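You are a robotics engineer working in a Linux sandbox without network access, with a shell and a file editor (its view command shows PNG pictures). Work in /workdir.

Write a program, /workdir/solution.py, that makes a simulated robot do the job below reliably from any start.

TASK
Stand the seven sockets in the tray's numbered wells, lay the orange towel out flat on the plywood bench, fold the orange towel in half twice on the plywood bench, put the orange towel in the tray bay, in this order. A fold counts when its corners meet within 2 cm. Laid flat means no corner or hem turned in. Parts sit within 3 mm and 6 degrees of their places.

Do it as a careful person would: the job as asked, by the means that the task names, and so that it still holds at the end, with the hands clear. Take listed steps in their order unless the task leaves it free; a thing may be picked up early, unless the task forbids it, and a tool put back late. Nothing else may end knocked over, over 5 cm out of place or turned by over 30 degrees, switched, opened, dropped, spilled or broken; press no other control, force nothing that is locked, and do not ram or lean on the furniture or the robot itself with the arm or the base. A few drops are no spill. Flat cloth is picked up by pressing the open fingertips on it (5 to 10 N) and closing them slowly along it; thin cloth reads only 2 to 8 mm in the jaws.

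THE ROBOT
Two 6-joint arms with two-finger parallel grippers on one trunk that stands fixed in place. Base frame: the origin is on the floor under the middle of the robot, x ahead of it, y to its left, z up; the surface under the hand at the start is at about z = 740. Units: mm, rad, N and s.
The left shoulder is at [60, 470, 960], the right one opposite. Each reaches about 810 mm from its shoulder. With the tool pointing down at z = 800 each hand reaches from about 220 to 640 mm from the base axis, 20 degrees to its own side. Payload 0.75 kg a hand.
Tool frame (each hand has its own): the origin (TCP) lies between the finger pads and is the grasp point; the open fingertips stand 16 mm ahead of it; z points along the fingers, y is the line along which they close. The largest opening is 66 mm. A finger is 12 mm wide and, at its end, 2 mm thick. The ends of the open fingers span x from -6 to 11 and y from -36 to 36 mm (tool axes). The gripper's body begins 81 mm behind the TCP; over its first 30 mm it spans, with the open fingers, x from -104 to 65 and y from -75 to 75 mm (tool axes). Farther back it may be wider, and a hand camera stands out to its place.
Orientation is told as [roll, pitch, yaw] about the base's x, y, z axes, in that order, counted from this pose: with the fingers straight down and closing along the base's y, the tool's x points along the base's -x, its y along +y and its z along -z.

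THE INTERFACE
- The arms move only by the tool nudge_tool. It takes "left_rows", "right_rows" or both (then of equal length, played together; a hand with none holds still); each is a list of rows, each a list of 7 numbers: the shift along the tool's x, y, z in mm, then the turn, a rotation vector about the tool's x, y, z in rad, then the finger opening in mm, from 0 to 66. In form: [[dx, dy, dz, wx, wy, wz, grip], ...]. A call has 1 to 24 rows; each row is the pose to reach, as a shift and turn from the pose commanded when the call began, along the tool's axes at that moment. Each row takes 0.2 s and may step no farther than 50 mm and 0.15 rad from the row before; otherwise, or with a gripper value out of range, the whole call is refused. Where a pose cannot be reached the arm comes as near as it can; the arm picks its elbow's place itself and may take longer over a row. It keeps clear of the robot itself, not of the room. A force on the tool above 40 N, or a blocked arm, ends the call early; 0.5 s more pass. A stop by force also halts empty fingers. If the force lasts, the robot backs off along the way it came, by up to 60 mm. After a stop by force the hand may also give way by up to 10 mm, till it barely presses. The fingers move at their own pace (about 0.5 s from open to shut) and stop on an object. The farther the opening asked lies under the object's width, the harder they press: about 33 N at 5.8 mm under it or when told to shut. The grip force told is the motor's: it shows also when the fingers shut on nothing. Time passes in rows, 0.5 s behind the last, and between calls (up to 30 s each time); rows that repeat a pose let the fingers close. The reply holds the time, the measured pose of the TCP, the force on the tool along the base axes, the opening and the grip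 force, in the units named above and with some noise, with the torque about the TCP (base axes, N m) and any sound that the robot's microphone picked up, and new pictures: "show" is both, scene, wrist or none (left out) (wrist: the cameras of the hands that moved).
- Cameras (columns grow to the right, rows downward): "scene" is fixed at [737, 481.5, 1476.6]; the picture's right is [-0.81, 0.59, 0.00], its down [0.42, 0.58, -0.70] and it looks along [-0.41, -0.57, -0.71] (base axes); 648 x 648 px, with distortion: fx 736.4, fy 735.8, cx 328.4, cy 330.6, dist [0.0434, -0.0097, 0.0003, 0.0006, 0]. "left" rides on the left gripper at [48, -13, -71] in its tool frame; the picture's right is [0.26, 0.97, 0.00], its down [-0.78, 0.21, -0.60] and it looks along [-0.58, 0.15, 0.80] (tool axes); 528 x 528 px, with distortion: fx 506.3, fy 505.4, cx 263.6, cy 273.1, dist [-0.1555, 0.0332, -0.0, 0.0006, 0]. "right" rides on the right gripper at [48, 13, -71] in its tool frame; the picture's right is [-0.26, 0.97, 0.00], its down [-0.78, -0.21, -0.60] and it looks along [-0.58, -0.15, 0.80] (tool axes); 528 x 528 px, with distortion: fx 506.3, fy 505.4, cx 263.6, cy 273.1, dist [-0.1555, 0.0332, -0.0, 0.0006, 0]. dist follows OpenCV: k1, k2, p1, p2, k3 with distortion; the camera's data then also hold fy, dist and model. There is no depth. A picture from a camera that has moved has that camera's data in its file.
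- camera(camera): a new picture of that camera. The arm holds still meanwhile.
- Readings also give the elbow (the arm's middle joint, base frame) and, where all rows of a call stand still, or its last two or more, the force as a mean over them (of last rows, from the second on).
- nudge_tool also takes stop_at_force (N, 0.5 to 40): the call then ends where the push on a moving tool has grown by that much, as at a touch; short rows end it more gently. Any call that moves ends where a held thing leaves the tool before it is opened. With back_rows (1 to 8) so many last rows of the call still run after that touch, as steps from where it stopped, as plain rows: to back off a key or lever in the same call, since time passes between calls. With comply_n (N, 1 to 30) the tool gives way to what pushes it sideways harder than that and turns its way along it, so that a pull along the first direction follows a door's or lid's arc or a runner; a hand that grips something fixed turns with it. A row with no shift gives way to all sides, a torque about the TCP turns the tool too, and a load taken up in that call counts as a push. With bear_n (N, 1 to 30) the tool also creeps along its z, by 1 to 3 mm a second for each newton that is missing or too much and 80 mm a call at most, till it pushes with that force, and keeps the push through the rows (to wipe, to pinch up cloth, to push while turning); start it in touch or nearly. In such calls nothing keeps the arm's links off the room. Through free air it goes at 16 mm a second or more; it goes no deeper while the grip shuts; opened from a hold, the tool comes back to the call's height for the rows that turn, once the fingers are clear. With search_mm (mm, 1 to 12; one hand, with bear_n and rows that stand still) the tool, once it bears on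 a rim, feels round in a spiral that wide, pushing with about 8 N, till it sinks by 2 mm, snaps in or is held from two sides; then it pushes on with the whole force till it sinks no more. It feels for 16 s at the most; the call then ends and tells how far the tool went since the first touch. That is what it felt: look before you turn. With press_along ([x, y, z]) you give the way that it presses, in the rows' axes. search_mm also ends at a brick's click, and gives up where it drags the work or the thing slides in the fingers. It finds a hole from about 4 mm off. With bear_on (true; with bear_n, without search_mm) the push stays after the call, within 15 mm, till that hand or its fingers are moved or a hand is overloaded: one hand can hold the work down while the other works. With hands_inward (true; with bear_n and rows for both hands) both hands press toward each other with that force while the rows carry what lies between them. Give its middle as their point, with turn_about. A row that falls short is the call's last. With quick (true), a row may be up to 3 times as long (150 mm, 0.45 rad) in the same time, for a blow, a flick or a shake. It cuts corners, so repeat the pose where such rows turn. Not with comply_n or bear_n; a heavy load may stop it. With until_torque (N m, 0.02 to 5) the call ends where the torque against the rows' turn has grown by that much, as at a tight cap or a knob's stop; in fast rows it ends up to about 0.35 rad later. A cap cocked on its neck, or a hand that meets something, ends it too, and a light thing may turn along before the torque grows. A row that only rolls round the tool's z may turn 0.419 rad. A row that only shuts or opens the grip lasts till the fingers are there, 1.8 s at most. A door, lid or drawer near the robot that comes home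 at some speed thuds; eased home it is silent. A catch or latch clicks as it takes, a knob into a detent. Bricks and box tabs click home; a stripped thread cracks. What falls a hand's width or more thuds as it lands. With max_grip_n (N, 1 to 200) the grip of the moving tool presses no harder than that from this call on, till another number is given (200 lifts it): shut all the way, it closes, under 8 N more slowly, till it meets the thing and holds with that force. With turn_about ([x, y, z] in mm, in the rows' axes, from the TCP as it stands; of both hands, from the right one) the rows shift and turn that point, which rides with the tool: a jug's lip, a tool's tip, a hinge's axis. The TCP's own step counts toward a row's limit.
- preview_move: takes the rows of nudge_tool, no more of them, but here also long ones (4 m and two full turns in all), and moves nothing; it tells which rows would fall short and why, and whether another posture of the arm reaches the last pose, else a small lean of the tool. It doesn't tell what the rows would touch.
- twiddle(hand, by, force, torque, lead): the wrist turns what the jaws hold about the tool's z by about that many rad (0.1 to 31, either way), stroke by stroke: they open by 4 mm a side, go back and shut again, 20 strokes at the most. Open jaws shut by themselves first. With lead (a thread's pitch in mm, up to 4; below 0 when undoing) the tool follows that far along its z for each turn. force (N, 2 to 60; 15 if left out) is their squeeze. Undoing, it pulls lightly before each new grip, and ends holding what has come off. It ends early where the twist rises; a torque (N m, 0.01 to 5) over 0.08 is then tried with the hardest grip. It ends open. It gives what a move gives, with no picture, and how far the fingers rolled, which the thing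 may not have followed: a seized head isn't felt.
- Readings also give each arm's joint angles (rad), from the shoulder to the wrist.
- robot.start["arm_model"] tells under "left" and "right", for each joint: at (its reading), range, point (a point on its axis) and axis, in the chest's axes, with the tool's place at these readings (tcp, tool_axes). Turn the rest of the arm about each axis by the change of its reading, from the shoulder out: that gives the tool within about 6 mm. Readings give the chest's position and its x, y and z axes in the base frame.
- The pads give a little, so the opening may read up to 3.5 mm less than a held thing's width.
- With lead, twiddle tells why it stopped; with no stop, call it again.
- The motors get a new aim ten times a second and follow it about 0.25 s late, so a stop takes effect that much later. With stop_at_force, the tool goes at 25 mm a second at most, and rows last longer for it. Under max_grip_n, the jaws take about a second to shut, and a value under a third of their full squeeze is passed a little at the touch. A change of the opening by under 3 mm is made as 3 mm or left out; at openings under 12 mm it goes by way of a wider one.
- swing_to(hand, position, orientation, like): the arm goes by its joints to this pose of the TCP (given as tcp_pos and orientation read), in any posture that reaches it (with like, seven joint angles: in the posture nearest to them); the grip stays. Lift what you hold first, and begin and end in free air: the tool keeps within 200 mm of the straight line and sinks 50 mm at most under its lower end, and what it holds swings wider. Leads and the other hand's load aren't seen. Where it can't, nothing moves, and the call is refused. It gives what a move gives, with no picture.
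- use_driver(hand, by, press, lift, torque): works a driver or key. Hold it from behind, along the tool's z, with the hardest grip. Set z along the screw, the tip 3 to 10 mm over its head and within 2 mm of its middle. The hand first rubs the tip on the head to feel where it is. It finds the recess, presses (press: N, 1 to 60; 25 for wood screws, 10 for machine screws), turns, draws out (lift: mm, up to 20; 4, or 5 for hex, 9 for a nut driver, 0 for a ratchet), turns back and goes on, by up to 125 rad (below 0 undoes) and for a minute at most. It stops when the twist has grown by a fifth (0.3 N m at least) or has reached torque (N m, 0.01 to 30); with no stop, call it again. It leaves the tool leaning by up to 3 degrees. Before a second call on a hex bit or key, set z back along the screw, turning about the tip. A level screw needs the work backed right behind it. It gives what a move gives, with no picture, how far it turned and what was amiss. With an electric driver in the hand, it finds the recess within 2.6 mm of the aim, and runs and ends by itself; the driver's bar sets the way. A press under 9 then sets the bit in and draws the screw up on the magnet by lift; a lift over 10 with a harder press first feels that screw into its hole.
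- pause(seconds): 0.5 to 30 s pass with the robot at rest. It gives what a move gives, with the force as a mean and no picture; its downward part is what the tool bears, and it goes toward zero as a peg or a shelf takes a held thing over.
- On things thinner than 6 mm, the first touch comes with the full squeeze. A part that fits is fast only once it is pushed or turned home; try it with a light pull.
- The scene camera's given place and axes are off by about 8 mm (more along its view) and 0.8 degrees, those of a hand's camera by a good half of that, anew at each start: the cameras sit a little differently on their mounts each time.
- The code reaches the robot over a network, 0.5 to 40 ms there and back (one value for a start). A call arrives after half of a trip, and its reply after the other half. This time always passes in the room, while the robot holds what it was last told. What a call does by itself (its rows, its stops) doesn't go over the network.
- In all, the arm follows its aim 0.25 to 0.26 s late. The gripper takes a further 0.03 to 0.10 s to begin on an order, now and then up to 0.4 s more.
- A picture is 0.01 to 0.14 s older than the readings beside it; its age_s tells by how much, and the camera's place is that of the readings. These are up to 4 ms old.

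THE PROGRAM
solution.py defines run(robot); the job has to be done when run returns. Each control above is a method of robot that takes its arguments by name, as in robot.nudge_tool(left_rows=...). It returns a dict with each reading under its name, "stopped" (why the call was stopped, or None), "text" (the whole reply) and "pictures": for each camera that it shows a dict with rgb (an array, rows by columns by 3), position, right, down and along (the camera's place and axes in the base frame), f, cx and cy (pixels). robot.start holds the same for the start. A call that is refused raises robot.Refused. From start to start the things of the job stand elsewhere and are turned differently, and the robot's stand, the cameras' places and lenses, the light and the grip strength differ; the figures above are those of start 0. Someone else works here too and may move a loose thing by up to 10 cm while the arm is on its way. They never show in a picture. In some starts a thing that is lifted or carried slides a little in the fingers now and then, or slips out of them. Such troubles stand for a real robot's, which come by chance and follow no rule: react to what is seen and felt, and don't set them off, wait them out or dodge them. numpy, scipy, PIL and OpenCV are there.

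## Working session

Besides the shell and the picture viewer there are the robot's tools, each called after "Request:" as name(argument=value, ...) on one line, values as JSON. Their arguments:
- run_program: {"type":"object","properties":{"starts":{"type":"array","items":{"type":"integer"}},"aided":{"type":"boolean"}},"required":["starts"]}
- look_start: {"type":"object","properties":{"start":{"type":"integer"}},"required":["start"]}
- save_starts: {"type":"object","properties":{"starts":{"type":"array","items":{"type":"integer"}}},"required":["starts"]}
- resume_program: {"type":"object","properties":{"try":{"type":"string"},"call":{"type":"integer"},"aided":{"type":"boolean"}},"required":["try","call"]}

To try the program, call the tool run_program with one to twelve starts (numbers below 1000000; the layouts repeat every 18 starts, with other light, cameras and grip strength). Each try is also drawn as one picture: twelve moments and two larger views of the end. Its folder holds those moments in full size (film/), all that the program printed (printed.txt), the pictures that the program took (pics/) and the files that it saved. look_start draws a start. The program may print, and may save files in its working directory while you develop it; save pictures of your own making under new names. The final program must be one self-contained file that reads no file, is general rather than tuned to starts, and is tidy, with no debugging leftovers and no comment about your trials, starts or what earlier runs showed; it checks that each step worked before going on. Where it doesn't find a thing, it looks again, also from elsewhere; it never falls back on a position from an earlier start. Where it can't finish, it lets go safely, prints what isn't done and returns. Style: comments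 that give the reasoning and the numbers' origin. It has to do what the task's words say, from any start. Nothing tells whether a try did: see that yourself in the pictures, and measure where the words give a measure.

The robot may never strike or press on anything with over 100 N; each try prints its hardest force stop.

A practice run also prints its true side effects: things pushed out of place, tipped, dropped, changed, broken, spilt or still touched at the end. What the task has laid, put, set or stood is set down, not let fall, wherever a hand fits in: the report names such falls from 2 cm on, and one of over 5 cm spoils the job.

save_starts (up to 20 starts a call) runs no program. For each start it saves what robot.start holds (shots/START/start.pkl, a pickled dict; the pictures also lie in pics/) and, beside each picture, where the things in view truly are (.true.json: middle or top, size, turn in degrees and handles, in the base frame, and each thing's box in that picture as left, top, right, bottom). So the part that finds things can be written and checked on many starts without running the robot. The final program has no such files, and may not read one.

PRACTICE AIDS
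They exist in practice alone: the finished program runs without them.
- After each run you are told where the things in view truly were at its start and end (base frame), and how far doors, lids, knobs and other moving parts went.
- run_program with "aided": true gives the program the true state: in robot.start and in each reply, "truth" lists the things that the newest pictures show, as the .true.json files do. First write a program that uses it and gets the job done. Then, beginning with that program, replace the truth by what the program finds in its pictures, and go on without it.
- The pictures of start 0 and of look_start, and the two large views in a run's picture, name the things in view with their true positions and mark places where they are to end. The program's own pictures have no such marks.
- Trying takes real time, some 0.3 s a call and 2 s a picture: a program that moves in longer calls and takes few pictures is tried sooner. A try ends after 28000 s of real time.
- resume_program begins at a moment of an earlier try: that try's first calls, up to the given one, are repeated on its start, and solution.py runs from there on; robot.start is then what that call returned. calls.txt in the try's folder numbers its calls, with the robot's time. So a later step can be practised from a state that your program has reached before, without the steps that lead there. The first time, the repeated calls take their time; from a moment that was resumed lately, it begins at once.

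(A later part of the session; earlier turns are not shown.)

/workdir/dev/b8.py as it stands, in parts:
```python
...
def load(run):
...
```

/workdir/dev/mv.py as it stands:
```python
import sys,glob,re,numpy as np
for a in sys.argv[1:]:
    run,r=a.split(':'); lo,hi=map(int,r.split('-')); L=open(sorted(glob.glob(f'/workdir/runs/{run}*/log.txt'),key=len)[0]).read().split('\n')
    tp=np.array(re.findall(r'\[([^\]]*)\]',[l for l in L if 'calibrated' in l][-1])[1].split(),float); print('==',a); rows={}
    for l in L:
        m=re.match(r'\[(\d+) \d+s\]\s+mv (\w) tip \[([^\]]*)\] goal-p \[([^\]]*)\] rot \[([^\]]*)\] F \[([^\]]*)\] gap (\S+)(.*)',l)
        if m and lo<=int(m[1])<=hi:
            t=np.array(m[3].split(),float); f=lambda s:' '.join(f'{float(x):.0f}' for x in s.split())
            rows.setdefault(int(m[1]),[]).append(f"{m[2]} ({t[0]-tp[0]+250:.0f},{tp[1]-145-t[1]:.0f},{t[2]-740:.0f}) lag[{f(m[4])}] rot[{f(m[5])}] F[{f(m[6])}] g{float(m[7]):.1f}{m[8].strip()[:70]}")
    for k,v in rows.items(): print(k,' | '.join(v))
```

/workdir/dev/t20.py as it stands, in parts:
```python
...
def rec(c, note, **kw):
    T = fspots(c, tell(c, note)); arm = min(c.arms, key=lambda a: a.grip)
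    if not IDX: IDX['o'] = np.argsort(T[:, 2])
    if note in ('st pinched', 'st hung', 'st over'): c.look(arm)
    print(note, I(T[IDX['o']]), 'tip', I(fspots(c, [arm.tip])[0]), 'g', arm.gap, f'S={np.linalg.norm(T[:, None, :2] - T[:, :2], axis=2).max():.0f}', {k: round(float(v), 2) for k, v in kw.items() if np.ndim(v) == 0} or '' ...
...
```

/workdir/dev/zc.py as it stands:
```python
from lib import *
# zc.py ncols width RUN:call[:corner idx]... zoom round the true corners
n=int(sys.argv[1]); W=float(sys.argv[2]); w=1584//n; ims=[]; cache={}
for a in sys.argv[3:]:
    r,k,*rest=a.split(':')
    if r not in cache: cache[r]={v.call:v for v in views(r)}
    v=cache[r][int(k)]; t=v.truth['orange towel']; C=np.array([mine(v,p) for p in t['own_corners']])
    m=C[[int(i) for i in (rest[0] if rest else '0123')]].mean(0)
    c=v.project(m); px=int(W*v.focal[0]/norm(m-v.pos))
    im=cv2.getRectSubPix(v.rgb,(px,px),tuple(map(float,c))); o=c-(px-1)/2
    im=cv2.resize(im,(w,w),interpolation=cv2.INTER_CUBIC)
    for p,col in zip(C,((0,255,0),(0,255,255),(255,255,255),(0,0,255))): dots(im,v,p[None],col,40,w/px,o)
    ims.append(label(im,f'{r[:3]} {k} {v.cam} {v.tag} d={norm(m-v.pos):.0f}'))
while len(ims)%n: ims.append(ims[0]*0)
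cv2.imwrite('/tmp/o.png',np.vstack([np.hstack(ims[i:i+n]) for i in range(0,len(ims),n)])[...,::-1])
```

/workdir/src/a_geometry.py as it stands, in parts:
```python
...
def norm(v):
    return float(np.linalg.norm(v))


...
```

Request:
resume_program(try="049_start146", call=396, aided=true)

```text
start 146: the program ran to its end; ended at 739 s after 24 calls; force stops 1, the hardest at 40 N; side effects: none; picture: runs/053_start146/film.png
truly, at the start (base frame, mm): eleven millimetre socket middle [325.0, -57.0, 758.0], turned 30.0 degrees; thirteen millimetre socket middle [354.0, 191.0, 759.0], turned 61.0 degrees; fifteen millimetre socket middle [308.0, 195.0, 760.0], turned 0.0 degrees; seventeen millimetre socket middle [377.0, 263.0, 760.0], turned -69.0 degrees; nineteen millimetre socket middle [338.0, 6.0, 761.0], turned 1.0 degrees; twenty-two millimetre socket middle [383.0, 71.0, 762.0], turned 100.0 degrees; twenty-four millimetre socket middle [395.0, -58.0, 762.0], turned -160.0 degrees; orange towel middle [556.0, -116.0, 761.0], its own corners [[589.0, -135.0, 743.0], [633.0, -26.0, 743.0], [396.0, -118.0, 745.0], [583.0, -251.0, 743.0]], 27% lying open; plywood bench top [650.0, 10.0, 740.0], turned 90.0 degrees; tray bay top [577.0, 173.0, 748.0], turned -90.0 degrees; call-out tray middle [552.0, 173.0, 760.0], turned -90.0 degrees; red tape gun middle [508.0, 419.0, 769.0], turned 2.0 degrees
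truly, at the end (base frame, mm): eleven millimetre socket middle [452.0, 294.0, 766.0], turned 70.0 degrees; thirteen millimetre socket middle [452.0, 264.0, 767.0], turned 43.0 degrees; fifteen millimetre socket middle [452.0, 229.0, 768.0], turned 8.0 degrees; seventeen millimetre socket middle [452.0, 192.0, 768.0], turned -72.0 degrees; nineteen millimetre socket middle [452.0, 153.0, 769.0], turned 19.0 degrees; twenty-two millimetre socket middle [453.0, 108.0, 770.0], turned 97.0 degrees; twenty-four millimetre socket middle [452.0, 63.0, 770.0], turned -146.0 degrees; orange towel middle [571.0, 155.0, 762.0], its own corners [[512.0, 262.0, 768.0], [509.0, 273.0, 764.0], [514.0, 262.0, 756.0], [505.0, 259.0, 751.0]], 25% lying open; tray bay top [578.0, 173.0, 748.0], turned -90.0 degrees; call-out tray middle [552.0, 173.0, 760.0], turned -90.0 degrees; red tape gun middle [508.0, 419.0, 769.0], turned 2.0 degrees; blue t-shirt middle [527.0, -592.0, 768.0], its own corners (two of the hem, then the upper outer ends) [[441.0, -593.0, 741.0], [552.0, -556.0, 741.0], [426.0, -733.0, 748.0], [479.0, -472.0, 741.0]], the middle of its top edge [669.0, -656.0, 742.0], 21% lying open
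truly, parts that move: brown carton right bottom flap turns from 90 (shut) to 0 (open) degrees: -0 at the start, -0 to -0 on the way, -0 at the end; brown carton back bottom flap turns from 90 (shut) to 0 (open) degrees: 0 at the start, 0 to 0 on the way, 0 at the end; brown carton right wall turns from 90 (shut) to 0 (open) degrees: 2 at the start, 2 to 2 on the way, 2 at the end; brown carton back wall turns from 90 (shut) to 0 (open) degrees: 178 at the start, 178 to 178 on the way, 178 at the end
{'base': '049_start146', 'call': 396, 'out': 10, 'roll': 0.62, 'any': 1, 'open': 62, 'drop': 18}
start [[43,31,3],[47,23,9],[42,23,17],[45,35,20]] tip [68,58,163] g 65.5 S=12 
st pinched [[59,40,8],[68,41,21],[59,36,34],[56,49,33]] tip [86,63,7] g 13.4 S=14 {'part': 0.24, 'roll': 0.62}
st hung [[238,-60,249],[245,-60,262],[232,-57,275],[232,-49,266]] tip [271,-49,249] g 11.3 S=17 
st over [[209,-223,30],[218,-221,44],[207,-221,62],[209,-212,57]] tip [237,-206,28] g 9.0 S=13 
st laid [[203,-231,11],[212,-234,16],[207,-245,24],[210,-234,28]] tip [237,-230,93] g 50.0 S=15
```

Request:
resume_program(try="049_start146", call=396, aided=true)

```text
start 146: the program ran to its end; ended at 736 s after 23 calls; force stops 0; side effects: none; picture: runs/054_start146/film.png
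truly, at the start (base frame, mm): eleven millimetre socket middle [325.0, -57.0, 758.0], turned 30.0 degrees; thirteen millimetre socket middle [354.0, 191.0, 759.0], turned 61.0 degrees; fifteen millimetre socket middle [308.0, 195.0, 760.0], turned 0.0 degrees; seventeen millimetre socket middle [377.0, 263.0, 760.0], turned -69.0 degrees; nineteen millimetre socket middle [338.0, 6.0, 761.0], turned 1.0 degrees; twenty-two millimetre socket middle [383.0, 71.0, 762.0], turned 100.0 degrees; twenty-four millimetre socket middle [395.0, -58.0, 762.0], turned -160.0 degrees; orange towel middle [556.0, -116.0, 761.0], its own corners [[589.0, -135.0, 743.0], [633.0, -26.0, 743.0], [396.0, -118.0, 745.0], [583.0, -251.0, 743.0]], 27% lying open; plywood bench top [650.0, 10.0, 740.0], turned 90.0 degrees; tray bay top [577.0, 173.0, 748.0], turned -90.0 degrees; call-out tray middle [552.0, 173.0, 760.0], turned -90.0 degrees; red tape gun middle [508.0, 419.0, 769.0], turned 2.0 degrees
truly, at the end (base frame, mm): eleven millimetre socket middle [452.0, 294.0, 766.0], turned 70.0 degrees; thirteen millimetre socket middle [452.0, 264.0, 767.0], turned 43.0 degrees; fifteen millimetre socket middle [452.0, 229.0, 768.0], turned 8.0 degrees; seventeen millimetre socket middle [452.0, 192.0, 768.0], turned -72.0 degrees; nineteen millimetre socket middle [452.0, 153.0, 769.0], turned 19.0 degrees; twenty-two millimetre socket middle [453.0, 108.0, 770.0], turned 97.0 degrees; twenty-four millimetre socket middle [452.0, 63.0, 770.0], turned -146.0 degrees; orange towel middle [571.0, 160.0, 761.0], its own corners [[512.0, 264.0, 769.0], [509.0, 274.0, 764.0], [513.0, 269.0, 756.0], [502.0, 260.0, 751.0]], 25% lying open; tray bay top [578.0, 173.0, 748.0], turned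 -90.0 degrees; call-out tray middle [552.0, 173.0, 760.0], turned -90.0 degrees; red tape gun middle [508.0, 419.0, 769.0], turned 2.0 degrees; blue t-shirt middle [527.0, -592.0, 768.0], its own corners (two of the hem, then the upper outer ends) [[441.0, -593.0, 741.0], [552.0, -556.0, 741.0], [426.0, -733.0, 748.0], [479.0, -472.0, 741.0]], the middle of its top edge [669.0, -656.0, 742.0], 21% lying open
truly, parts that move: brown carton right bottom flap turns from 90 (shut) to 0 (open) degrees: -0 at the start, -0 to -0 on the way, -0 at the end; brown carton back bottom flap turns from 90 (shut) to 0 (open) degrees: 0 at the start, 0 to 0 on the way, 0 at the end; brown carton right wall turns from 90 (shut) to 0 (open) degrees: 2 at the start, 2 to 2 on the way, 2 at the end; brown carton back wall turns from 90 (shut) to 0 (open) degrees: 178 at the start, 178 to 178 on the way, 178 at the end
{'base': '049_start146', 'call': 396, 'parts': [0.18], 'roll': 0.6, 'any': 1, 'skew': 0.3}
start [[43,31,3],[47,23,9],[42,23,17],[45,35,20]] tip [68,58,163] g 65.5 S=12 
st pinched [[55,46,3],[60,50,13],[51,43,21],[52,56,34]] tip [72,66,7] g 13.7 S=13 {'part': 0.18, 'roll': 0.6}
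st hung [[248,-61,245],[252,-52,253],[241,-61,259],[240,-45,266]] tip [270,-48,245] g 11.5 S=18 
st over [[209,-223,28],[215,-214,40],[208,-224,48],[206,-211,58]] tip [228,-208,27] g 9.4 S=13 
st laid [[200,-232,11],[211,-241,16],[207,-246,24],[210,-236,29]] tip [228,-230,93] g 49.6 S=16
```

Request:
resume_program(try="049_start146", call=396, aided=true)

```text
start 146: the program ran to its end; ended at 735 s after 23 calls; force stops 0; side effects: none; picture: runs/055_start146/film.png
truly, at the start (base frame, mm): eleven millimetre socket middle [325.0, -57.0, 758.0], turned 30.0 degrees; thirteen millimetre socket middle [354.0, 191.0, 759.0], turned 61.0 degrees; fifteen millimetre socket middle [308.0, 195.0, 760.0], turned 0.0 degrees; seventeen millimetre socket middle [377.0, 263.0, 760.0], turned -69.0 degrees; nineteen millimetre socket middle [338.0, 6.0, 761.0], turned 1.0 degrees; twenty-two millimetre socket middle [383.0, 71.0, 762.0], turned 100.0 degrees; twenty-four millimetre socket middle [395.0, -58.0, 762.0], turned -160.0 degrees; orange towel middle [556.0, -116.0, 761.0], its own corners [[589.0, -135.0, 743.0], [633.0, -26.0, 743.0], [396.0, -118.0, 745.0], [583.0, -251.0, 743.0]], 27% lying open; plywood bench top [650.0, 10.0, 740.0], turned 90.0 degrees; tray bay top [577.0, 173.0, 748.0], turned -90.0 degrees; call-out tray middle [552.0, 173.0, 760.0], turned -90.0 degrees; red tape gun middle [508.0, 419.0, 769.0], turned 2.0 degrees
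truly, at the end (base frame, mm): eleven millimetre socket middle [452.0, 294.0, 766.0], turned 70.0 degrees; thirteen millimetre socket middle [452.0, 264.0, 767.0], turned 43.0 degrees; fifteen millimetre socket middle [452.0, 229.0, 768.0], turned 8.0 degrees; seventeen millimetre socket middle [452.0, 192.0, 768.0], turned -72.0 degrees; nineteen millimetre socket middle [452.0, 153.0, 769.0], turned 19.0 degrees; twenty-two millimetre socket middle [453.0, 108.0, 770.0], turned 97.0 degrees; twenty-four millimetre socket middle [452.0, 63.0, 770.0], turned -146.0 degrees; orange towel middle [565.0, 163.0, 763.0], its own corners [[521.0, 275.0, 766.0], [523.0, 288.0, 758.0], [523.0, 280.0, 753.0], [520.0, 268.0, 751.0]], 24% lying open; tray bay top [577.0, 173.0, 748.0], turned -90.0 degrees; call-out tray middle [552.0, 173.0, 760.0], turned -90.0 degrees; red tape gun middle [508.0, 419.0, 769.0], turned 2.0 degrees; blue t-shirt middle [527.0, -592.0, 768.0], its own corners (two of the hem, then the upper outer ends) [[441.0, -593.0, 741.0], [552.0, -556.0, 741.0], [426.0, -733.0, 748.0], [479.0, -472.0, 741.0]], the middle of its top edge [669.0, -656.0, 742.0], 21% lying open
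truly, parts that move: brown carton right bottom flap turns from 90 (shut) to 0 (open) degrees: -0 at the start, -0 to -0 on the way, -0 at the end; brown carton back bottom flap turns from 90 (shut) to 0 (open) degrees: 0 at the start, 0 to 0 on the way, 0 at the end; brown carton right wall turns from 90 (shut) to 0 (open) degrees: 2 at the start, 2 to 2 on the way, 2 at the end; brown carton back wall turns from 90 (shut) to 0 (open) degrees: 178 at the start, 178 to 178 on the way, 178 at the end
{'base': '049_start146', 'call': 396, 'parts': [0.3], 'skew': 0.1, 'out': -5}
start [[43,31,3],[47,23,9],[42,23,17],[45,35,20]] tip [68,58,163] g 65.5 S=12 
st pinched [[65,52,7],[66,51,20],[65,47,34],[66,63,47]] tip [93,75,8] g 13.0 S=16 {'part': 0.3, 'roll': 0.45}
st hung [[233,-69,223],[223,-60,234],[216,-63,249],[218,-47,261]] tip [255,-46,230] g 10.9 S=27 
st over [[226,-230,21],[218,-224,38],[219,-231,55],[223,-217,70]] tip [245,-206,28] g 9.2 S=15 
st laid [[218,-240,11],[221,-252,13],[221,-260,18],[219,-247,26]] tip [245,-230,93] g 49.6 S=20
```

```bash
cd /workdir/dev; python3 - <<'EOF'
import re,glob
for r in ('053','054'):
    for l in open(glob.glob(f'/workdir/runs/{r}*/log.txt')[0]):
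        if ' mv ' in l or 'pinch' in l or 'pressed' in l: print(r,l.strip()[:200])
EOF
for f in ../runs/04[89]*/log.txt; do grep -A2 "TOWEL st pinched" $f | grep -o "gap [0-9.]*" | tr '\n' ' '; echo $f; done
```

```text
053 [398 704s]    mv r tip [ 332.9 -395.8 1008.1] goal-p [ 0.8 -2.7  6.4] rot [-0.5 -0.4  0.4] F [ 2.8 -0.5  0.3] gap 65.50
053 [399 707s]    mv l tip [382.5   1.  796.7] goal-p [-6.2 -7.6 -2.9] rot [-1.1  0.4  0.1] F [-2.   2.3  1. ] gap 61.90
053 [400 708s]    mv l tip [378.5 -10.1 773.4] goal-p [-8.6 -4.6 -4.4] rot [-0.4  0.5 -0.3] F [0.1 0.3 0.6] gap 61.90
053 [401 709s]    mv l tip [375.5  -6.6 759.9] goal-p [-8.  -4.9 -4.4] rot [-0.4  0.2 -0.4] F [ 0.9 -0.3  1.1] gap 61.90
053 [402 710s]    mv l tip [376.2  -7.2 750.9] goal-p [-8.  -4.6 -3.4] rot [-0.3  0.4 -0.3] F [ 0.2 -0.2  1.6] gap 61.70
053 [403 711s]    mv l tip [376.5  -7.3 749.9] goal-p [-8.3 -4.6 -2.4] rot [-0.2  0.5 -0.3] F [-4.4  7.7 13.8] gap 62.60
053 [403 711s] pressed [376.5  -7.3 749.9] outer z 0.77 [-4.4  7.7 13.8]
053 [404 714s]    mv l tip [379.6 -21.9 748. ] goal-p [-2.8 -9.2 -6.6] rot [-12.2  -0.5  -0.2] F [-1.   1.   4.1] gap 22.10 stopped in row 13 (left hand): the force on the tool passed its limit at 40 N (t
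053 [405 720s]    mv l tip [385.8 -33.8 747.2] goal-p [-5.8  4.9 -1.2] rot [ 0.6  0.9 -0.1] F [-2.4  3.4 10.3] gap 13.40  ['stops so far: 1, the hardest at 40 N']
053 [405 720s] pinch left tip [385.8 -33.8 747.2] lean 0.29 force [-2.4  3.4 10.3] GAP 13.40
053 [406 720s] TOWEL st pinched [[56, 49, 33], [59, 36, 34], [68, 41, 21], [59, 40, 8]] open 0.24 top 781.00 tips [[86, 63, 7], [32, 426, 267]] [13.4, 65.5]
053 [408 724s]    mv l tip [570.8  78.2 989.3] goal-p [ 5.8  2.  13.5] rot [-0.7 -1.3 -0.5] F [-4.5  3.6 -1.9] gap 11.30  ['stops so far: 1, the hardest at 40 N']
053 [411 729s]    mv l tip [537.8 199.5 776.1] goal-p [ 8.5  0.9 21.9] rot [-1.2 -2.2  0.3] F [ 6.4 -2.9 -0.5] gap 8.80  ['stops so far: 1, the hardest at 40 N']
053 [412 731s]    mv l tip [541.1 218.7 775.2] goal-p [ 9.2  0.5 22.6] rot [-1.  -2.2  0.6] F [ 4.9 -2.1 -1.7] gap 8.80  ['stops so far: 1, the hardest at 40 N']
053 [413 732s]    mv l tip [536.5 235.6 767.6] goal-p [ 9.1  5.1 19.9] rot [-0.5 -2.   0.6] F [ 3.9 -1.9 -1. ] gap 9.00  ['stops so far: 1, the hardest at 40 N']
053 [416 734s]    mv l tip [538.4 256.8 766.4] goal-p [ 7.3  4.5 21.1] rot [-0.7 -2.   0.3] F [ 2.5 -0.9 -1.4] gap 50.00  ['stops so far: 1, the hardest at 40 N']
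053 [417 736s]    mv l tip [536.3 259.2 833.1] goal-p [ 9.3  2.  24.4] rot [-0.8 -2.3  0.3] F [ 1.1 -0.9 -3.1] gap 50.00  ['stops so far: 1, the hardest at 40 N']
053 [419 739s]    mv l tip [569.8 206.2 984. ] goal-p [ 2.2  1.7 11.2] rot [-0.4 -0.7  0.1] F [-5.6  0.9 -1.6] gap 65.90  ['stops so far: 1, the hardest at 40 N']
054 [398 703s]    mv r tip [ 333.5 -396.1 1008.9] goal-p [ 0.3 -2.5  5.6] rot [-0.7 -0.2  0.3] F [ 2.7 -0.4  0.4] gap 65.50
054 [399 707s]    mv l tip [374.   -7.4 796.6] goal-p [-6.6 -5.2 -3.8] rot [-0.7  0.4 -0.2] F [-0.7  0.7  1.1] gap 54.00
054 [400 708s]    mv l tip [368.7 -14.5 771.4] goal-p [-8.  -3.6 -4.3] rot [-0.4  0.4 -0.3] F [-0.1 -0.1  0.6] gap 54.00
054 [401 709s]    mv l tip [367.4 -11.8 758.2] goal-p [-8.1 -4.7 -3.6] rot [-0.4  0.3 -0.3] F [ 0.8 -1.1  1.5] gap 54.00
054 [402 710s]    mv l tip [366.5 -11.3 749.1] goal-p [-7.4 -6.1 -1.8] rot [-0.7  0.2 -0.5] F [-0.4  1.5  1.7] gap 54.00
054 [403 711s]    mv l tip [366.5 -11.9 748.7] goal-p [-7.4 -5.6 -1.4] rot [-0.5  0.2 -0.5] F [-6.3  9.8 12.9] gap 54.80
054 [403 711s] pressed [366.5 -11.9 748.7] outer z 0.76 [-6.3  9.8 12.9]
054 [404 716s]    mv l tip [371.8 -37.1 747.2] goal-p [-4.5  2.1 -4. ] rot [ 1.   0.8 -0.1] F [-3.7  5.  10.8] gap 13.70
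054 [404 716s] pinch left tip [371.8 -37.1 747.2] lean 0.30 force [-3.7  5.  10.8] GAP 13.70
054 [405 716s] TOWEL st pinched [[52, 56, 34], [51, 43, 21], [60, 50, 13], [55, 46, 3]] open 0.24 top 779.00 tips [[72, 66, 7], [32, 426, 267]] [13.7, 65.5]
054 [407 721s]    mv l tip [569.1  77.  985.3] goal-p [ 6.6  3.4 17.4] rot [-1.4 -1.8  0.1] F [-2.8  3.1 -1.7] gap 11.50
054 [410 726s]    mv l tip [530.  199.1 776.2] goal-p [ 9.7  1.3 21.8] rot [-1.4 -2.2  0.4] F [ 5.4 -3.  -1.2] gap 9.70
054 [411 727s]    mv l tip [534.7 219.1 775.4] goal-p [ 9.2  0.6 22.3] rot [-1.2 -2.2  0.8] F [ 4.2 -1.5 -2. ] gap 9.40
054 [412 728s]    mv l tip [527.7 236.8 767.3] goal-p [ 9.2  4.2 19.9] rot [-1.2 -2.2  0.9] F [ 3.8 -1.5 -1.1] gap 9.40
054 [415 731s]    mv l tip [529.5 256.7 766.3] goal-p [ 7.4  4.6 20.8] rot [-1.2 -2.2  0.4] F [ 4.1 -1.8 -1.8] gap 49.60
054 [416 732s]    mv l tip [527.4 259.1 833.5] goal-p [ 9.3  2.2 23.7] rot [-1.1 -2.6  0.9] F [ 0.2 -0.5 -2.4] gap 49.60
054 [418 736s]    mv l tip [569.3 204.8 983.6] goal-p [ 2.6  3.2 11.5] rot [-0.8 -1.1  0.2] F [-4.1  1.3 -0.2] gap 65.50
gap 9.40 gap 9.00 gap 10.40 gap 10.10 ../runs/048_start112/log.txt
gap 9.80 gap 9.40 gap 9.90 gap 9.80 ../runs/048_start113/log.txt
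../runs/048_start116/log.txt
gap 8.00 gap 7.80 gap 6.90 gap 6.60 ../runs/048_start121/log.txt
gap 11.90 gap 11.90 ../runs/048_start125/log.txt
gap 7.80 gap 7.10 ../runs/048_start133/log.txt
gap 8.40 gap 7.60 gap 8.40 gap 6.80 ../runs/049_start137/log.txt
gap 9.00 gap 8.70 gap 8.40 gap 8.10 ../runs/049_start141/log.txt
gap 9.00 gap 9.00 gap 9.40 gap 9.00 ../runs/049_start146/log.txt
gap 9.90 gap 9.90 ../runs/049_start148/log.txt
gap 8.90 gap 7.80 ../runs/049_start151/log.txt
gap 11.20 gap 9.80 ../runs/049_start169/log.txt
```

```bash
cd /workdir; python3 dev/r5.py 049 "hem over,f1 drawn,al start,f2 pinched,f2 over,st pinched,st over,st laid,bay seen,f1 start" | cut -c1-170
```

```text
== 049_start137
#417 hem laid lo[[55,33,3],[73,468,3]] up[[91,15,6],[63,444,12]]
#431 al seen err [[[-2,1],[-11,-2]],[[2,0],[3,0]]] off [[36,-18],[-10,-24]]
#445 al pinched lo[[57,34,3],[70,467,3]] up[[103,19,17],[68,440,21]] tip[[104,45,6],[81,420,3]] g[2.3, 2.7]
#454 hem laid lo[[48,34,3],[69,467,3]] up[[55,21,17],[50,455,11]]
#468 al seen err [[[2,1],[-10,1]],[[1,1],[3,2]]] off [[7,-13],[-19,-12]]
#485 f2 laid lo[[46,38,3],[61,31,30]] up[[52,27,10],[43,26,18]]
#492 packet seen top [60,32] outer [44,27] est [[50,35],[56,22],[53,27],[60,32]] SPREAD 19
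#678 hem laid lo[[55,27,3],[52,465,3]] up[[85,30,9],[78,462,16]]
#692 al seen err [[[3,5],[4,0]],[[3,0],[2,-1]]] off [[30,3],[26,-3]]
#707 al pinched lo[[60,34,3],[52,463,3]] up[[98,42,21],[85,461,22]] tip[[101,64,7],[93,435,3]] g[2.7, 2.3]
#716 hem laid lo[[43,33,3],[49,463,3]] up[[60,30,19],[46,456,18]]
#730 al seen err [[[1,1],[4,0]],[[4,0],[2,1]]] off [[17,-3],[-3,-7]]
#744 al pinched lo[[48,39,3],[46,461,3]] up[[71,34,21],[50,453,20]] tip[[76,59,7],[61,431,3]] g[3.4, 2.3]
#753 hem laid lo[[27,36,3],[48,463,3]] up[[32,28,13],[41,456,14]]
#767 al seen err [[[3,-6],[2,0]],[[4,1],[3,-1]]] off [[5,-8],[-7,-7]]
#784 f2 laid lo[[27,32,3],[36,31,27]] up[[31,28,8],[31,12,13]]
#791 packet seen top [38,32] outer [32,14] est [[30,30],[36,29],[32,14],[38,32]] SPREAD 20
== 049_start141
#361 hem laid lo[[41,41,3],[77,475,7]] up[[87,23,9],[89,456,13]]
#371 al seen err [[[-4,0],[-4,-1]],[[-2,-3],[-4,0]]] off [[46,-18],[12,-19]]
#384 al pinched lo[[40,43,3],[77,474,8]] up[[95,33,11],[96,454,19]] tip[[99,47,7],[97,431,3]] g[2.4, 2.4]
#393 hem laid lo[[31,42,3],[76,474,8]] up[[34,40,15],[72,468,13]]
#403 al seen err [[[1,-1],[-6,0]],[[-2,-1],[-5,-1]]] off [[3,-2],[-4,-6]]
#419 f2 laid lo[[31,34,3],[32,36,20]] up[[33,33,9],[27,21,15]]
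#426 packet seen top [31,36] outer [24,20] est [[32,41],[32,39],[28,20],[31,36]] SPREAD 16
#639 hem laid lo[[44,37,6],[79,472,7]] up[[92,13,12],[83,440,9]]
#649 al seen err [[[-2,0],[-5,-2]],[[-2,-1],[-6,-1]]] off [[48,-24],[4,-32]]
#662 al pinched lo[[45,38,4],[77,471,7]] up[[100,18,16],[89,436,20]] tip[[104,44,6],[93,414,5]] g[2.7, 2.7]
#671 hem laid lo[[37,35,4],[78,471,7]] up[[42,28,19],[74,460,14]]
#681 al seen err [[[0,2],[-7,-1]],[[6,-1],[-4,-1]]] off [[5,-7],[-4,-11]]
#697 f2 laid lo[[36,35,3],[41,34,22]] up[[40,28,8],[40,22,18]]
#704 packet seen top [39,35] outer [37,24] est [[37,37],[48,27],[38,24],[39,35]] SPREAD 14
== 049_start146
#314 hem laid lo[[55,24,3],[57,461,8]] up[[90,13,13],[71,444,16]]
#332 al seen err [[[-4,4],[2,0]],[[1,-1],[1,2]]] off [[35,-11],[14,-17]]
#345 al pinched lo[[57,27,3],[53,459,9]] up[[98,21,23],[82,440,17]] tip[[103,43,6],[85,422,5]] g[2.9, 2.9]
#354 hem laid lo[[42,30,3],[53,459,8]] up[[49,20,19],[51,451,13]]
#372 al seen err [[[1,-3],[3,1]],[[2,0],[1,3]]] off [[7,-10],[-2,-8]]
#389 f2 laid lo[[43,31,3],[45,35,20]] up[[47,23,9],[42,23,17]]
#396 packet seen top [48,36] outer [43,23] est [[43,27],[51,20],[44,23],[48,36]] SPREAD 12
#680 hem laid lo[[45,23,3],[54,457,8]] up[[78,17,10],[74,438,12]]
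#698 al seen err [[[-4,2],[1,1]],[[2,-1],[1,2]]] off [[33,-6],[20,-19]]
#711 al pinched lo[[44,27,3],[52,456,8]] up[[85,23,19],[86,430,24]] tip[[93,47,6],[88,415,6]] g[2.5, 2.7]
#720 hem laid lo[[32,28,3],[51,458,8]] up[[36,14,11],[46,447,18]]
#738 al seen err [[[0,-2],[1,1]],[[2,1],[1,2]]] off [[4,-14],[-5,-11]]
#755 f2 laid lo[[30,25,3],[32,24,20]] up[[35,14,9],[26,18,14]]
#762 packet seen top [33,27] outer [28,19] est [[32,26],[38,15],[29,19],[33,27]] SPREAD 12
== 049_start148
#315 hem laid lo[[84,19,3],[60,455,7]] up[[77,35,9],[89,463,12]]
#330 al seen err [[[-10,-1],[3,-4]],[[-2,-1],[0,-2]]] off [[-7,16],[29,8]]
#343 al pinched lo[[79,31,3],[63,450,10]] up[[77,43,14],[104,453,25]] tip[[90,63,4],[102,434,4]] g[4.2, 3.4]
#352 hem laid lo[[79,0,3],[27,410,7]] up[[76,10,10],[48,440,8]]
#368 al seen err [[[-1,-2],[-5,21]],[[0,0],[0,-3]]] off [[-3,10],[21,30]]
#381 al pinched lo[[76,8,7],[29,411,9]] up[[90,15,20],[55,436,18]] tip[[87,38,4],[62,412,4]] g[4.2, 2.5]
#390 hem laid lo[[81,-12,3],[7,391,8]] up[[86,-3,32],[14,419,9]]
#406 al seen err [[[-5,-3],[-5,21]],[[-5,-2],[0,-2]]] off [[5,9],[7,28]]
#422 f2 laid lo[[80,-12,3],[-26,183,-12]] up[[81,-5,18],[79,4,25]]
#428 al seen err None off [[1,7],[105,-179]]
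#637 hem laid lo[[51,39,6],[60,472,3]] up[[83,27,8],[84,456,14]]
#652 al seen err [[[4,-2],[-1,-2]],[[-2,-2],[-1,0]]] off [[32,-12],[24,-16]]
#665 al pinched lo[[64,57,8],[57,468,3]] up[[85,34,18],[98,450,25]] tip[[94,55,4],[95,430,4]] g[5.0, 2.5]
#674 hem laid lo[[20,44,7],[50,457,3]] up[[53,30,12],[56,464,15]]
#688 al seen err [[[-1,-1],[0,5]],[[-1,-2],[-1,-1]]] off [[33,-14],[6,7]]
#701 al pinched lo[[33,63,10],[49,457,3]] up[[55,35,18],[65,461,23]] tip[[62,56,3],[65,438,4]] g[5.0, 4.0]
#710 hem laid lo[[-13,47,6],[36,461,3]] up[[18,34,12],[40,458,16]]
#726 al seen err [[[-4,-3],[1,-4]],[[-1,-2],[0,-1]]] off [[31,-13],[4,-3]]
#739 al pinched lo[[2,64,11],[37,458,3]] up[[21,39,18],[55,450,26]] tip[[30,58,3],[52,432,4]] g[5.2, 3.8]
#748 hem laid lo[[-24,51,-40],[34,461,3]] up[[-19,37,10],[34,455,16]]
#760 al seen err [[[7,-15],[0,-2]],[[1,-2],[-1,-3]]] off [[5,-14],[0,-6]]
#776 f2 laid lo[[-26,48,-39],[-25,48,19]] up[[-18,33,3],[-23,31,12]]
#784 packet seen top [-26,46] outer [-25,26] est [[-17,36],[-18,35],[-27,26],[-26,46]] SPREAD 17
== 049_start151
#493 hem laid lo[[58,26,3],[60,462,10]] up[[90,14,6],[75,437,10]]
#503 al seen err [[[-4,2],[-3,-1]],[[-1,-3],[-2,-1]]] off [[32,-12],[15,-25]]
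#516 al pinched lo[[58,27,3],[56,460,10]] up[[102,21,18],[78,435,20]] tip[[100,41,7],[87,411,3]] g[3.2, 2.4]
#525 hem laid lo[[50,28,3],[54,460,7]] up[[59,21,14],[46,452,22]]
#535 al seen err [[[-1,-2],[0,-1]],[[0,-2],[-3,-1]]] off [[9,-7],[-8,-8]]
#552 f2 laid lo[[50,29,3],[49,26,18]] up[[59,23,8],[42,19,10]]
#559 packet seen top [47,26] outer [42,18] est [[49,26],[59,19],[36,18],[47,26]] SPREAD 17
== 049_start169
#488 hem laid lo[[45,36,3],[63,473,6]] up[[90,22,11],[80,453,12]]
#498 al seen err [[[-4,2],[-5,-2]],[[10,-2],[-5,-2]]] off [[45,-14],[17,-20]]
#511 al pinched lo[[45,36,3],[60,471,7]] up[[112,29,3],[90,450,21]] tip[[112,40,8],[91,427,4]] g[4.8, 2.8]
#520 hem laid lo[[34,37,3],[60,471,5]] up[[26,41,4],[57,467,12]]
#530 al seen err [[[-11,0],[-5,-2]],[[5,-4],[-4,-1]]] off [[-8,4],[-3,-4]]
#546 f2 laid lo[[35,35,3],[25,44,23]] up[[22,39,3],[25,25,18]]
#553 packet seen top [24,43] outer [23,25] est [[23,37],[31,37],[23,25],[24,43]] SPREAD 19
```

```bash
cd /workdir/dev; python3 mv.py 049_start148:653-674 049_start146:333-354 049_start137:693-716 | cut -c1-200; python3 zc.py 4 160 049_start148:652:01 049_start148:665:01 049_start148:674:01 049_start148:701:01 >/dev/null; grep -n "TOWEL al seen" ../runs/049_start148/log.txt | sed -n 5p | cut -c1-200
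```

```text
== 049_start148:653-674
654 r (80,472,270) lag[-0 -2 4] rot[0 -1 0] F[1 -1 1] g65.9['stops so far: 1, the hardest at 40 N']
655 l (90,46,49) lag[-4 -4 7] rot[-1 -0 -0] F[0 0 1] g26.9['stops so far: 1, the hardest at 40 N']
656 l (86,49,34) lag[-4 -4 6] rot[-1 -0 -0] F[-0 0 1] g26.9['stops so far: 1, the hardest at 40 N']
657 l (85,48,19) lag[-3 -6 8] rot[-1 -0 -0] F[-1 1 1] g26.9['stops so far: 1, the hardest at 40 N']
658 l (85,49,12) lag[-2 -6 10] rot[-1 -1 0] F[-0 2 1] g26.9['stops so far: 1, the hardest at 40 N']
659 l (93,54,4) lag[-0 -1 17] rot[-0 -0 0] F[-2 1 6] g5.0['stops so far: 1, the hardest at 40 N']
660 r (90,432,55) lag[-1 2 1] rot[-0 0 1] F[1 -0 2] g27.1['stops so far: 1, the hardest at 40 N']
661 r (90,430,34) lag[-1 2 0] rot[-0 0 0] F[0 1 2] g27.1['stops so far: 1, the hardest at 40 N']
662 r (89,430,21) lag[-0 2 1] rot[-0 -0 0] F[0 0 1] g27.1['stops so far: 1, the hardest at 40 N']
663 r (89,430,14) lag[-0 1 0] rot[-0 -0 0] F[0 0 1] g27.1['stops so far: 1, the hardest at 40 N']
664 r (97,430,4) lag[2 1 9] rot[0 0 0] F[-3 0 6] g2.5['stops so far: 1, the hardest at 40 N']
666 l (102,47,21) lag[3 -7 21] rot[-2 -1 -0] F[0 -1 -2] g4.8['stops so far: 1, the hardest at 40 N'] | r (104,432,34) lag[5 2 8] rot[0 -1 0] F[0 1 -2] g2.5['stops so far: 1, the hardest at 40 N']
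667 l (135,55,72) lag[-2 -4 6] rot[-1 -0 -0] F[-4 4 0] g4.8['stops so far: 1, the hardest at 40 N'] | r (132,436,58) lag[1 1 2] rot[0 -0 0] F[-2 -1 0] g2.5['stops so far: 1, the hardest at 40 N']
668 l (100,50,25) lag[-1 -8 18] rot[-2 -1 -1] F[2 -4 -0] g4.8['stops so far: 1, the hardest at 40 N'] | r (104,434,34) lag[-3 -0 -0] rot[-0 0 0] F[1 0 2] g2.5['stops so far: 1, the hardest at 40 N']
669 l (81,54,27) lag[-1 -8 20] rot[-2 -1 -0] F[4 -6 -3] g4.8['stops so far: 1, the hardest at 40 N'] | r (78,438,19) lag[-1 0 4] rot[0 -0 0] F[2 2 -1] g2.3['stops so far: 1, the hardest at 40 N']
670 l (69,53,26) lag[-1 -8 18] rot[-2 -1 -0] F[3 -5 -2] g4.8['stops so far: 1, the hardest at 40 N'] | r (67,438,18) lag[-0 0 6] rot[0 -1 -0] F[2 1 -0] g2.3['stops so far: 1, the hardest at 40 N']
672 l (55,53,27) lag[-2 -7 18] rot[-2 -1 -1] F[2 -3 -2] g34.9['stops so far: 1, the hardest at 40 N'] | r (51,439,19) lag[-0 2 5] rot[0 -1 0] F[1 1 -2] g35.5['stops so far: 1, the hardest at 40 N']
673 l (54,54,94) lag[-1 -6 21] rot[-2 -1 -0] F[1 -1 -2] g34.9['stops so far: 1, the hardest at 40 N'] | r (48,440,87) lag[3 2 7] rot[0 -1 0] F[0 1 -3] g35.5['stops so far: 1, the hardest at 40 N']
== 049_start146:333-354
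334 r (33,427,265) lag[1 0 9] rot[0 -2 1] F[0 0 -2] g65.9
335 l (96,28,45) lag[-2 -7 10] rot[-1 -0 -1] F[1 0 1] g27.1
336 l (95,34,30) lag[-1 -10 14] rot[-1 -1 -1] F[-1 2 0] g27.1
337 l (95,37,24) lag[-2 -9 11] rot[-1 -1 -1] F[-1 2 1] g27.1
338 l (96,38,14) lag[-2 -7 10] rot[-1 -1 -0] F[-0 -0 1] g27.1
339 l (103,42,6) lag[0 -4 17] rot[-0 -0 -0] F[-2 1 6] g2.9
340 r (79,422,55) lag[-2 1 0] rot[0 -0 0] F[0 -0 1] g27.1
341 r (77,420,33) lag[-0 0 1] rot[0 -0 0] F[1 -0 2] g27.1
342 r (78,419,20) lag[-0 -0 2] rot[0 -0 -0] F[-0 -0 1] g27.1
343 r (78,421,14) lag[-1 -0 2] rot[-0 -0 0] F[1 1 2] g27.1
344 r (85,422,5) lag[2 -0 10] rot[0 -0 0] F[-2 -0 7] g2.9
346 l (113,38,28) lag[2 -4 14] rot[-1 -1 0] F[-2 2 -0] g2.7 | r (91,423,32) lag[5 1 10] rot[0 -1 -0] F[-0 0 -1] g2.7
347 l (130,48,61) lag[-2 -3 10] rot[-1 -0 -0] F[-4 5 1] g2.7 | r (129,428,59) lag[3 1 3] rot[0 -0 0] F[-2 0 0] g2.7
348 l (98,47,40) lag[-2 -4 7] rot[-0 -0 -0] F[-3 5 1] g2.5 | r (102,429,36) lag[-1 2 -0] rot[0 0 0] F[1 1 1] g2.7
349 l (75,43,13) lag[1 -7 23] rot[-2 -1 -0] F[5 -7 -2] g2.5 | r (75,429,18) lag[1 2 4] rot[0 -1 0] F[2 0 -1] g2.7
350 l (66,44,24) lag[0 -7 24] rot[-2 -2 -0] F[4 -6 -1] g2.5 | r (65,430,19) lag[2 2 5] rot[0 -1 0] F[2 0 -2] g2.7
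352 l (51,43,24) lag[-2 -8 24] rot[-2 -1 -0] F[3 -5 -0] g34.9 | r (51,429,18) lag[0 1 6] rot[0 -1 0] F[2 -0 -2] g35.1
353 l (51,45,91) lag[-1 -7 27] rot[-2 -2 0] F[-0 -1 -2] g34.9 | r (49,429,85) lag[3 1 9] rot[0 -1 0] F[0 0 -2] g35.1
== 049_start137:693-716
694 r (36,385,256) lag[0 2 8] rot[0 -2 0] F[-0 -0 -1] g65.7['stops so far: 1, the hardest at 40 N']
695 r (32,380,266) lag[1 2 9] rot[0 -2 1] F[0 -0 -2] g65.7['stops so far: 1, the hardest at 40 N']
696 l (93,46,47) lag[-4 -6 10] rot[-2 -1 -1] F[-0 2 -0] g26.6['stops so far: 1, the hardest at 40 N']
697 l (91,53,36) lag[-6 -6 9] rot[-1 -0 -1] F[-1 1 2] g26.6['stops so far: 1, the hardest at 40 N']
698 l (90,52,23) lag[-6 -7 10] rot[-1 -0 -1] F[-0 0 1] g26.6['stops so far: 1, the hardest at 40 N']
699 l (88,51,12) lag[-5 -9 13] rot[-2 -1 -1] F[-3 4 1] g26.6['stops so far: 1, the hardest at 40 N']
700 l (94,57,7) lag[-2 -3 17] rot[-1 -0 -1] F[0 1 4] g7.6stopped in row 13 (left hand): the held thing left the tool; the comma
701 l (98,62,7) lag[-3 4 0] rot[1 1 -0] F[-1 2 8] g2.7['stops so far: 1, the hardest at 40 N']
702 r (80,435,53) lag[1 1 3] rot[0 -1 1] F[0 0 1] g26.6['stops so far: 1, the hardest at 40 N']
703 r (80,435,34) lag[2 3 2] rot[0 -1 0] F[0 0 2] g26.6['stops so far: 1, the hardest at 40 N']
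704 r (81,435,20) lag[3 4 4] rot[0 -1 1] F[0 0 2] g26.6['stops so far: 1, the hardest at 40 N']
705 r (80,433,14) lag[5 3 4] rot[0 -1 0] F[-1 -1 2] g26.6['stops so far: 1, the hardest at 40 N']
706 r (90,433,3) lag[4 3 14] rot[0 -1 0] F[-3 -1 7] g2.3['stops so far: 1, the hardest at 40 N']
708 l (105,56,26) lag[4 -5 16] rot[-1 -1 -0] F[-2 3 0] g2.7['stops so far: 1, the hardest at 40 N'] | r (96,433,34) lag[6 0 8] rot[-0 -2 0] F[0 -1 -2] g2.3['stops so far: 1, the hardest at 40 N']
709 l (132,57,64) lag[2 0 9] rot[-1 -0 0] F[-4 4 -0] g2.7['stops so far: 1, the hardest at 40 N'] | r (124,428,58) lag[2 0 2] rot[0 -0 -0] F[-2 1 -0] g2.3['stops so far: 1, the hardest at 40 N']
710 l (104,53,36) lag[-1 -0 9] rot[-1 -0 0] F[-3 3 0] g2.7['stops so far: 1, the hardest at 40 N'] | r (96,426,36) lag[-2 1 -2] rot[-0 0 -0] F[0 -0 2] g2.3['stops so far: 1, the hardest at 40 N']
711 l (76,47,12) lag[4 -6 25] rot[-2 -1 0] F[5 -6 -1] g2.7['stops so far: 1, the hardest at 40 N'] | r (70,426,19) lag[-1 1 2] rot[-0 -0 0] F[2 0 0] g2.3['stops so far: 1, the hardest at 40 N']
712 l (71,50,25) lag[3 -6 25] rot[-2 -1 0] F[4 -6 -1] g2.7['stops so far: 1, the hardest at 40 N'] | r (59,428,16) lag[-0 0 6] rot[0 -1 -0] F[3 -0 -2] g2.3['stops so far: 1, the hardest at 40 N']
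714 l (54,50,26) lag[3 -6 24] rot[-2 -1 0] F[4 -5 -2] g35.3['stops so far: 1, the hardest at 40 N'] | r (41,429,16) lag[1 1 6] rot[-0 -1 0] F[2 -0 -2] g35.0['stops so far: 1, the hardest at 40 N']
715 l (54,50,92) lag[3 -6 28] rot[-3 -1 0] F[2 -3 -2] g35.3['stops so far: 1, the hardest at 40 N'] | r (38,430,84) lag[4 2 9] rot[-0 -1 -0] F[0 -0 -2] g35.0['stops so far: 1, the hardest at 40 N']
935:[652 1267s] TOWEL al seen [[83, 27, 8], [51, 39, 6], [60, 472, 3], [84, 456, 14]] open 0.57 top 762.00 tips [[85, -326, 269], [82, 446, 153]] [65.7, 65.9]
```

```bash
cd /workdir; python3 - <<'EOF'
import pickle,glob,numpy as np
for f in sorted(glob.glob('runs/04[5-9]*/rec.pkl')):
    try: R=pickle.load(open(f,'rb'))
    except Exception: continue
    out=[]
    for i,r in enumerate(R):
        if r['note']=='al pinched' and R[i-1]['note']=='al start':
            ix=r['idx']; T0=R[i-1]['T']; T=r['T']
            d=(T[ix['lower']]-T0[ix['lower']])[:,:2]; off=(T0[ix['upper']]-T0[ix['lower']])[:,0]
            out.append(' '.join(f"{'LR'[k]}dx{off[k]:.0f}/g{r['gaps'][k]:.1f}/m{np.linalg.norm(d[k]):.0f}" for k in (0,1)))
        if r['note']=='al missed': out.append('miss'+r['arm'][0])
    print(f.split('/')[1],' | '.join(out))
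EOF
```

```text
045_start74 
045_start75 
045_start77 
045_start78 
045_start80 
045_start85 
046_start75 Ldx77/g3.1/m3 Rdx78/g1.1/m1 | Ldx73/g1.7/m7 Rdx88/g8.8/m14
046_start80 Ldx25/g3.6/m8 Rdx54/g3.0/m1 | Ldx10/g2.7/m7 Rdx15/g1.7/m1 | Ldx4/g4.4/m10 Rdx15/g4.0/m6
046_start83 Ldx77/g2.6/m9 Rdx83/g3.2/m15 | Ldx93/g2.6/m1 Rdx46/g6.7/m3
046_start86 Ldx80/g2.5/m1 Rdx69/g1.5/m1 | Ldx84/g9.5/m2 Rdx81/g2.5/m3
046_start87 
047_start101 Ldx85/g3.9/m22 Rdx52/g2.5/m4 | Ldx60/g4.5/m11 Rdx37/g4.2/m5 | Ldx91/g8.7/m20 Rdx64/g2.5/m4
047_start104 Ldx90/g2.6/m9 Rdx70/g2.6/m3 | Ldx28/g2.6/m6 Rdx26/g2.6/m6 | Ldx13/g4.3/m11 Rdx3/g66.0/m0 | Ldx10/g2.6/m34 Rdx3/g66.0/m12 | Ldx90/g3.3/m2 Rdx52/g2.6/m1 | Ldx16/g6.6/m23 Rdx5/g65.7/m0
047_start105 Ldx91/g4.1/m5 Rdx53/g4.8/m2 | missl | missl
047_start91 Ldx62/g3.1/m2 Rdx69/g5.8/m2 | Ldx31/g9.4/m24 Rdx38/g2.9/m3 | Ldx31/g3.6/m11 Rdx23/g26.6/m0 | Ldx8/g66.1/m0 Rdx21/g27.0/m0
047_start93 Ldx64/g2.4/m2 Rdx64/g2.6/m3 | Ldx46/g2.6/m3 Rdx27/g2.6/m2 | Ldx9/g27.0/m0 Rdx5/g66.0/m0
048_start112 Ldx22/g3.2/m3 Rdx19/g2.9/m2 | Ldx30/g3.6/m1 Rdx17/g2.9/m4
048_start113 Ldx38/g4.2/m6 Rdx24/g2.6/m3 | Ldx30/g2.9/m3 Rdx23/g2.7/m3
048_start116 
048_start121 Ldx35/g4.2/m6 Rdx34/g2.5/m3 | missl | Ldx37/g2.5/m8 Rdx19/g3.4/m2 | Ldx20/g3.0/m4 Rdx-6/g2.8/m2
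048_start125 Ldx40/g2.4/m5 Rdx18/g2.7/m4 | Ldx57/g4.4/m23 Rdx12/g3.4/m5
048_start133 Ldx34/g3.2/m8 Rdx19/g2.5/m4
049_start137 Ldx36/g2.3/m2 Rdx-10/g2.7/m3 | Ldx30/g2.7/m9 Rdx26/g2.3/m2 | Ldx17/g3.4/m8 Rdx-3/g2.3/m4
049_start141 Ldx46/g2.4/m2 Rdx12/g2.4/m1 | Ldx48/g2.7/m1 Rdx4/g2.7/m2
049_start146 Ldx35/g2.9/m4 Rdx14/g2.9/m4 | Ldx33/g2.5/m4 Rdx20/g2.7/m2
049_start148 Ldx-7/g4.2/m13 Rdx29/g3.4/m6 | Ldx-3/g4.2/m9 Rdx21/g2.5/m2 | Ldx32/g5.0/m22 Rdx24/g2.5/m5 | Ldx33/g5.0/m23 Rdx6/g4.0/m1 | Ldx31/g5.2/m23 Rdx4/g3.8/m3
049_start151 Ldx32/g3.2/m1 Rdx15/g2.4/m4
049_start169 Ldx45/g4.8/m0 Rdx17/g2.8/m4
```

```bash
cd /workdir; python3 - <<'EOF'
import pickle,glob,numpy as np
rows={}
for f in sorted(glob.glob('runs/04[89]*/rec.pkl')):
    R=pickle.load(open(f,'rb'))
    for i,r in enumerate(R):
        if r['note']=='hem laid' and R[i-2]['note']=='al pinched' and max(R[i-2]['gaps'])<4.3:
            s=R[i-3]; ix=r['idx']; T0=s['T']; T=r['T']
            d=(T[ix['lower']]-T0[ix['lower']])[:,:2]; e=T[ix['upper']][:,:2]-s['wanted']; off=(T[ix['upper']]-T[ix['lower']])[:,:2]
            rows.setdefault((f[5:8],r['P'].get('pname')),[]).append(np.r_[d.ravel(),e.ravel(),off.ravel()])
np.set_printoptions(precision=0,suppress=True,linewidth=200)
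for k,v in rows.items(): print(k,'drift L R | err L R | off L R'); print(np.array(v))
EOF
```

```text
('048', 'low') drift L R | err L R | off L R
[[-10.   0.  -3.   0.   3.   2.   1.   3.  11.  -7.  -5.  -9.]
 [ -5.   0.  -3.  -2.   2.   0.   1.   4.   7.  -8.  -6.  -6.]
 [-21.  -2.  -4.   0. -14.   1. -13.  -6.   9.  -2.  -0. -13.]
 [-23.   3.  -4.   1.  -5.  -0. -16.  -2.  20.  -7.  -6. -10.]
 [-20.   1.  -1.   0.  -6.  -3. -15.  -5.  21. -11.  -7. -13.]
 [-19.   3.  -6.  -2.  -6.   3.  -3.   0.  12.  -5.  -0.  -6.]]
('048', 'steep') drift L R | err L R | off L R
[[-11.  -3.  -1.  -3. -15.   9.  -5.  -4.  -3.   7.  -8. -12.]
 [ -5.  -1.  -4.   0.   1.  -3.  -3.   2.   6.  -6.  -3.  -8.]
 [  0.  -2.  -4.  -2.  -0.  -1.  -3.  -1.   2.  -5.  -6. -11.]]
('049', 'low') drift L R | err L R | off L R
[[ -7.   1.  -4.  -1.   2.  -4.  -5.  -0.   7. -13. -19. -12.]
 [-12.   6.  -3.  -2.   2.   7.  -3.   2.  17.  -3.  -3.  -7.]
 [-16.   3.  -1.   0. -12.   3.  -5.   4.   5.  -8.  -7.  -7.]
 [-10.   1.  -1.  -1.  -3.   8.   6.   5.   3.  -2.  -4.  -6.]
 [-13.   6.  -4.  -2.  -2.   1.  -1.   1.   7. -10.  -2.  -8.]
 [ -5. -19. -33. -45.   2.   1.  -8.  -0.  -3.  10.  21.  30.]
 [  2. -12. -20. -19.   8.   8.  -1.  -1.   5.   9.   7.  28.]]
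('049', 'steep') drift L R | err L R | off L R
[[ -7.  -2.  -1.  -1.   0.  -0.   7.   1.   5.  -7.  -4. -11.]
 [-13.   5.  -3.   1.  -5.  -2.  -2.  -0.   4. -14.  -5. -11.]
 [ -8.   2.  -6.  -2.   5.   2.  -4.   2.   9.  -7.  -8.  -8.]]
```

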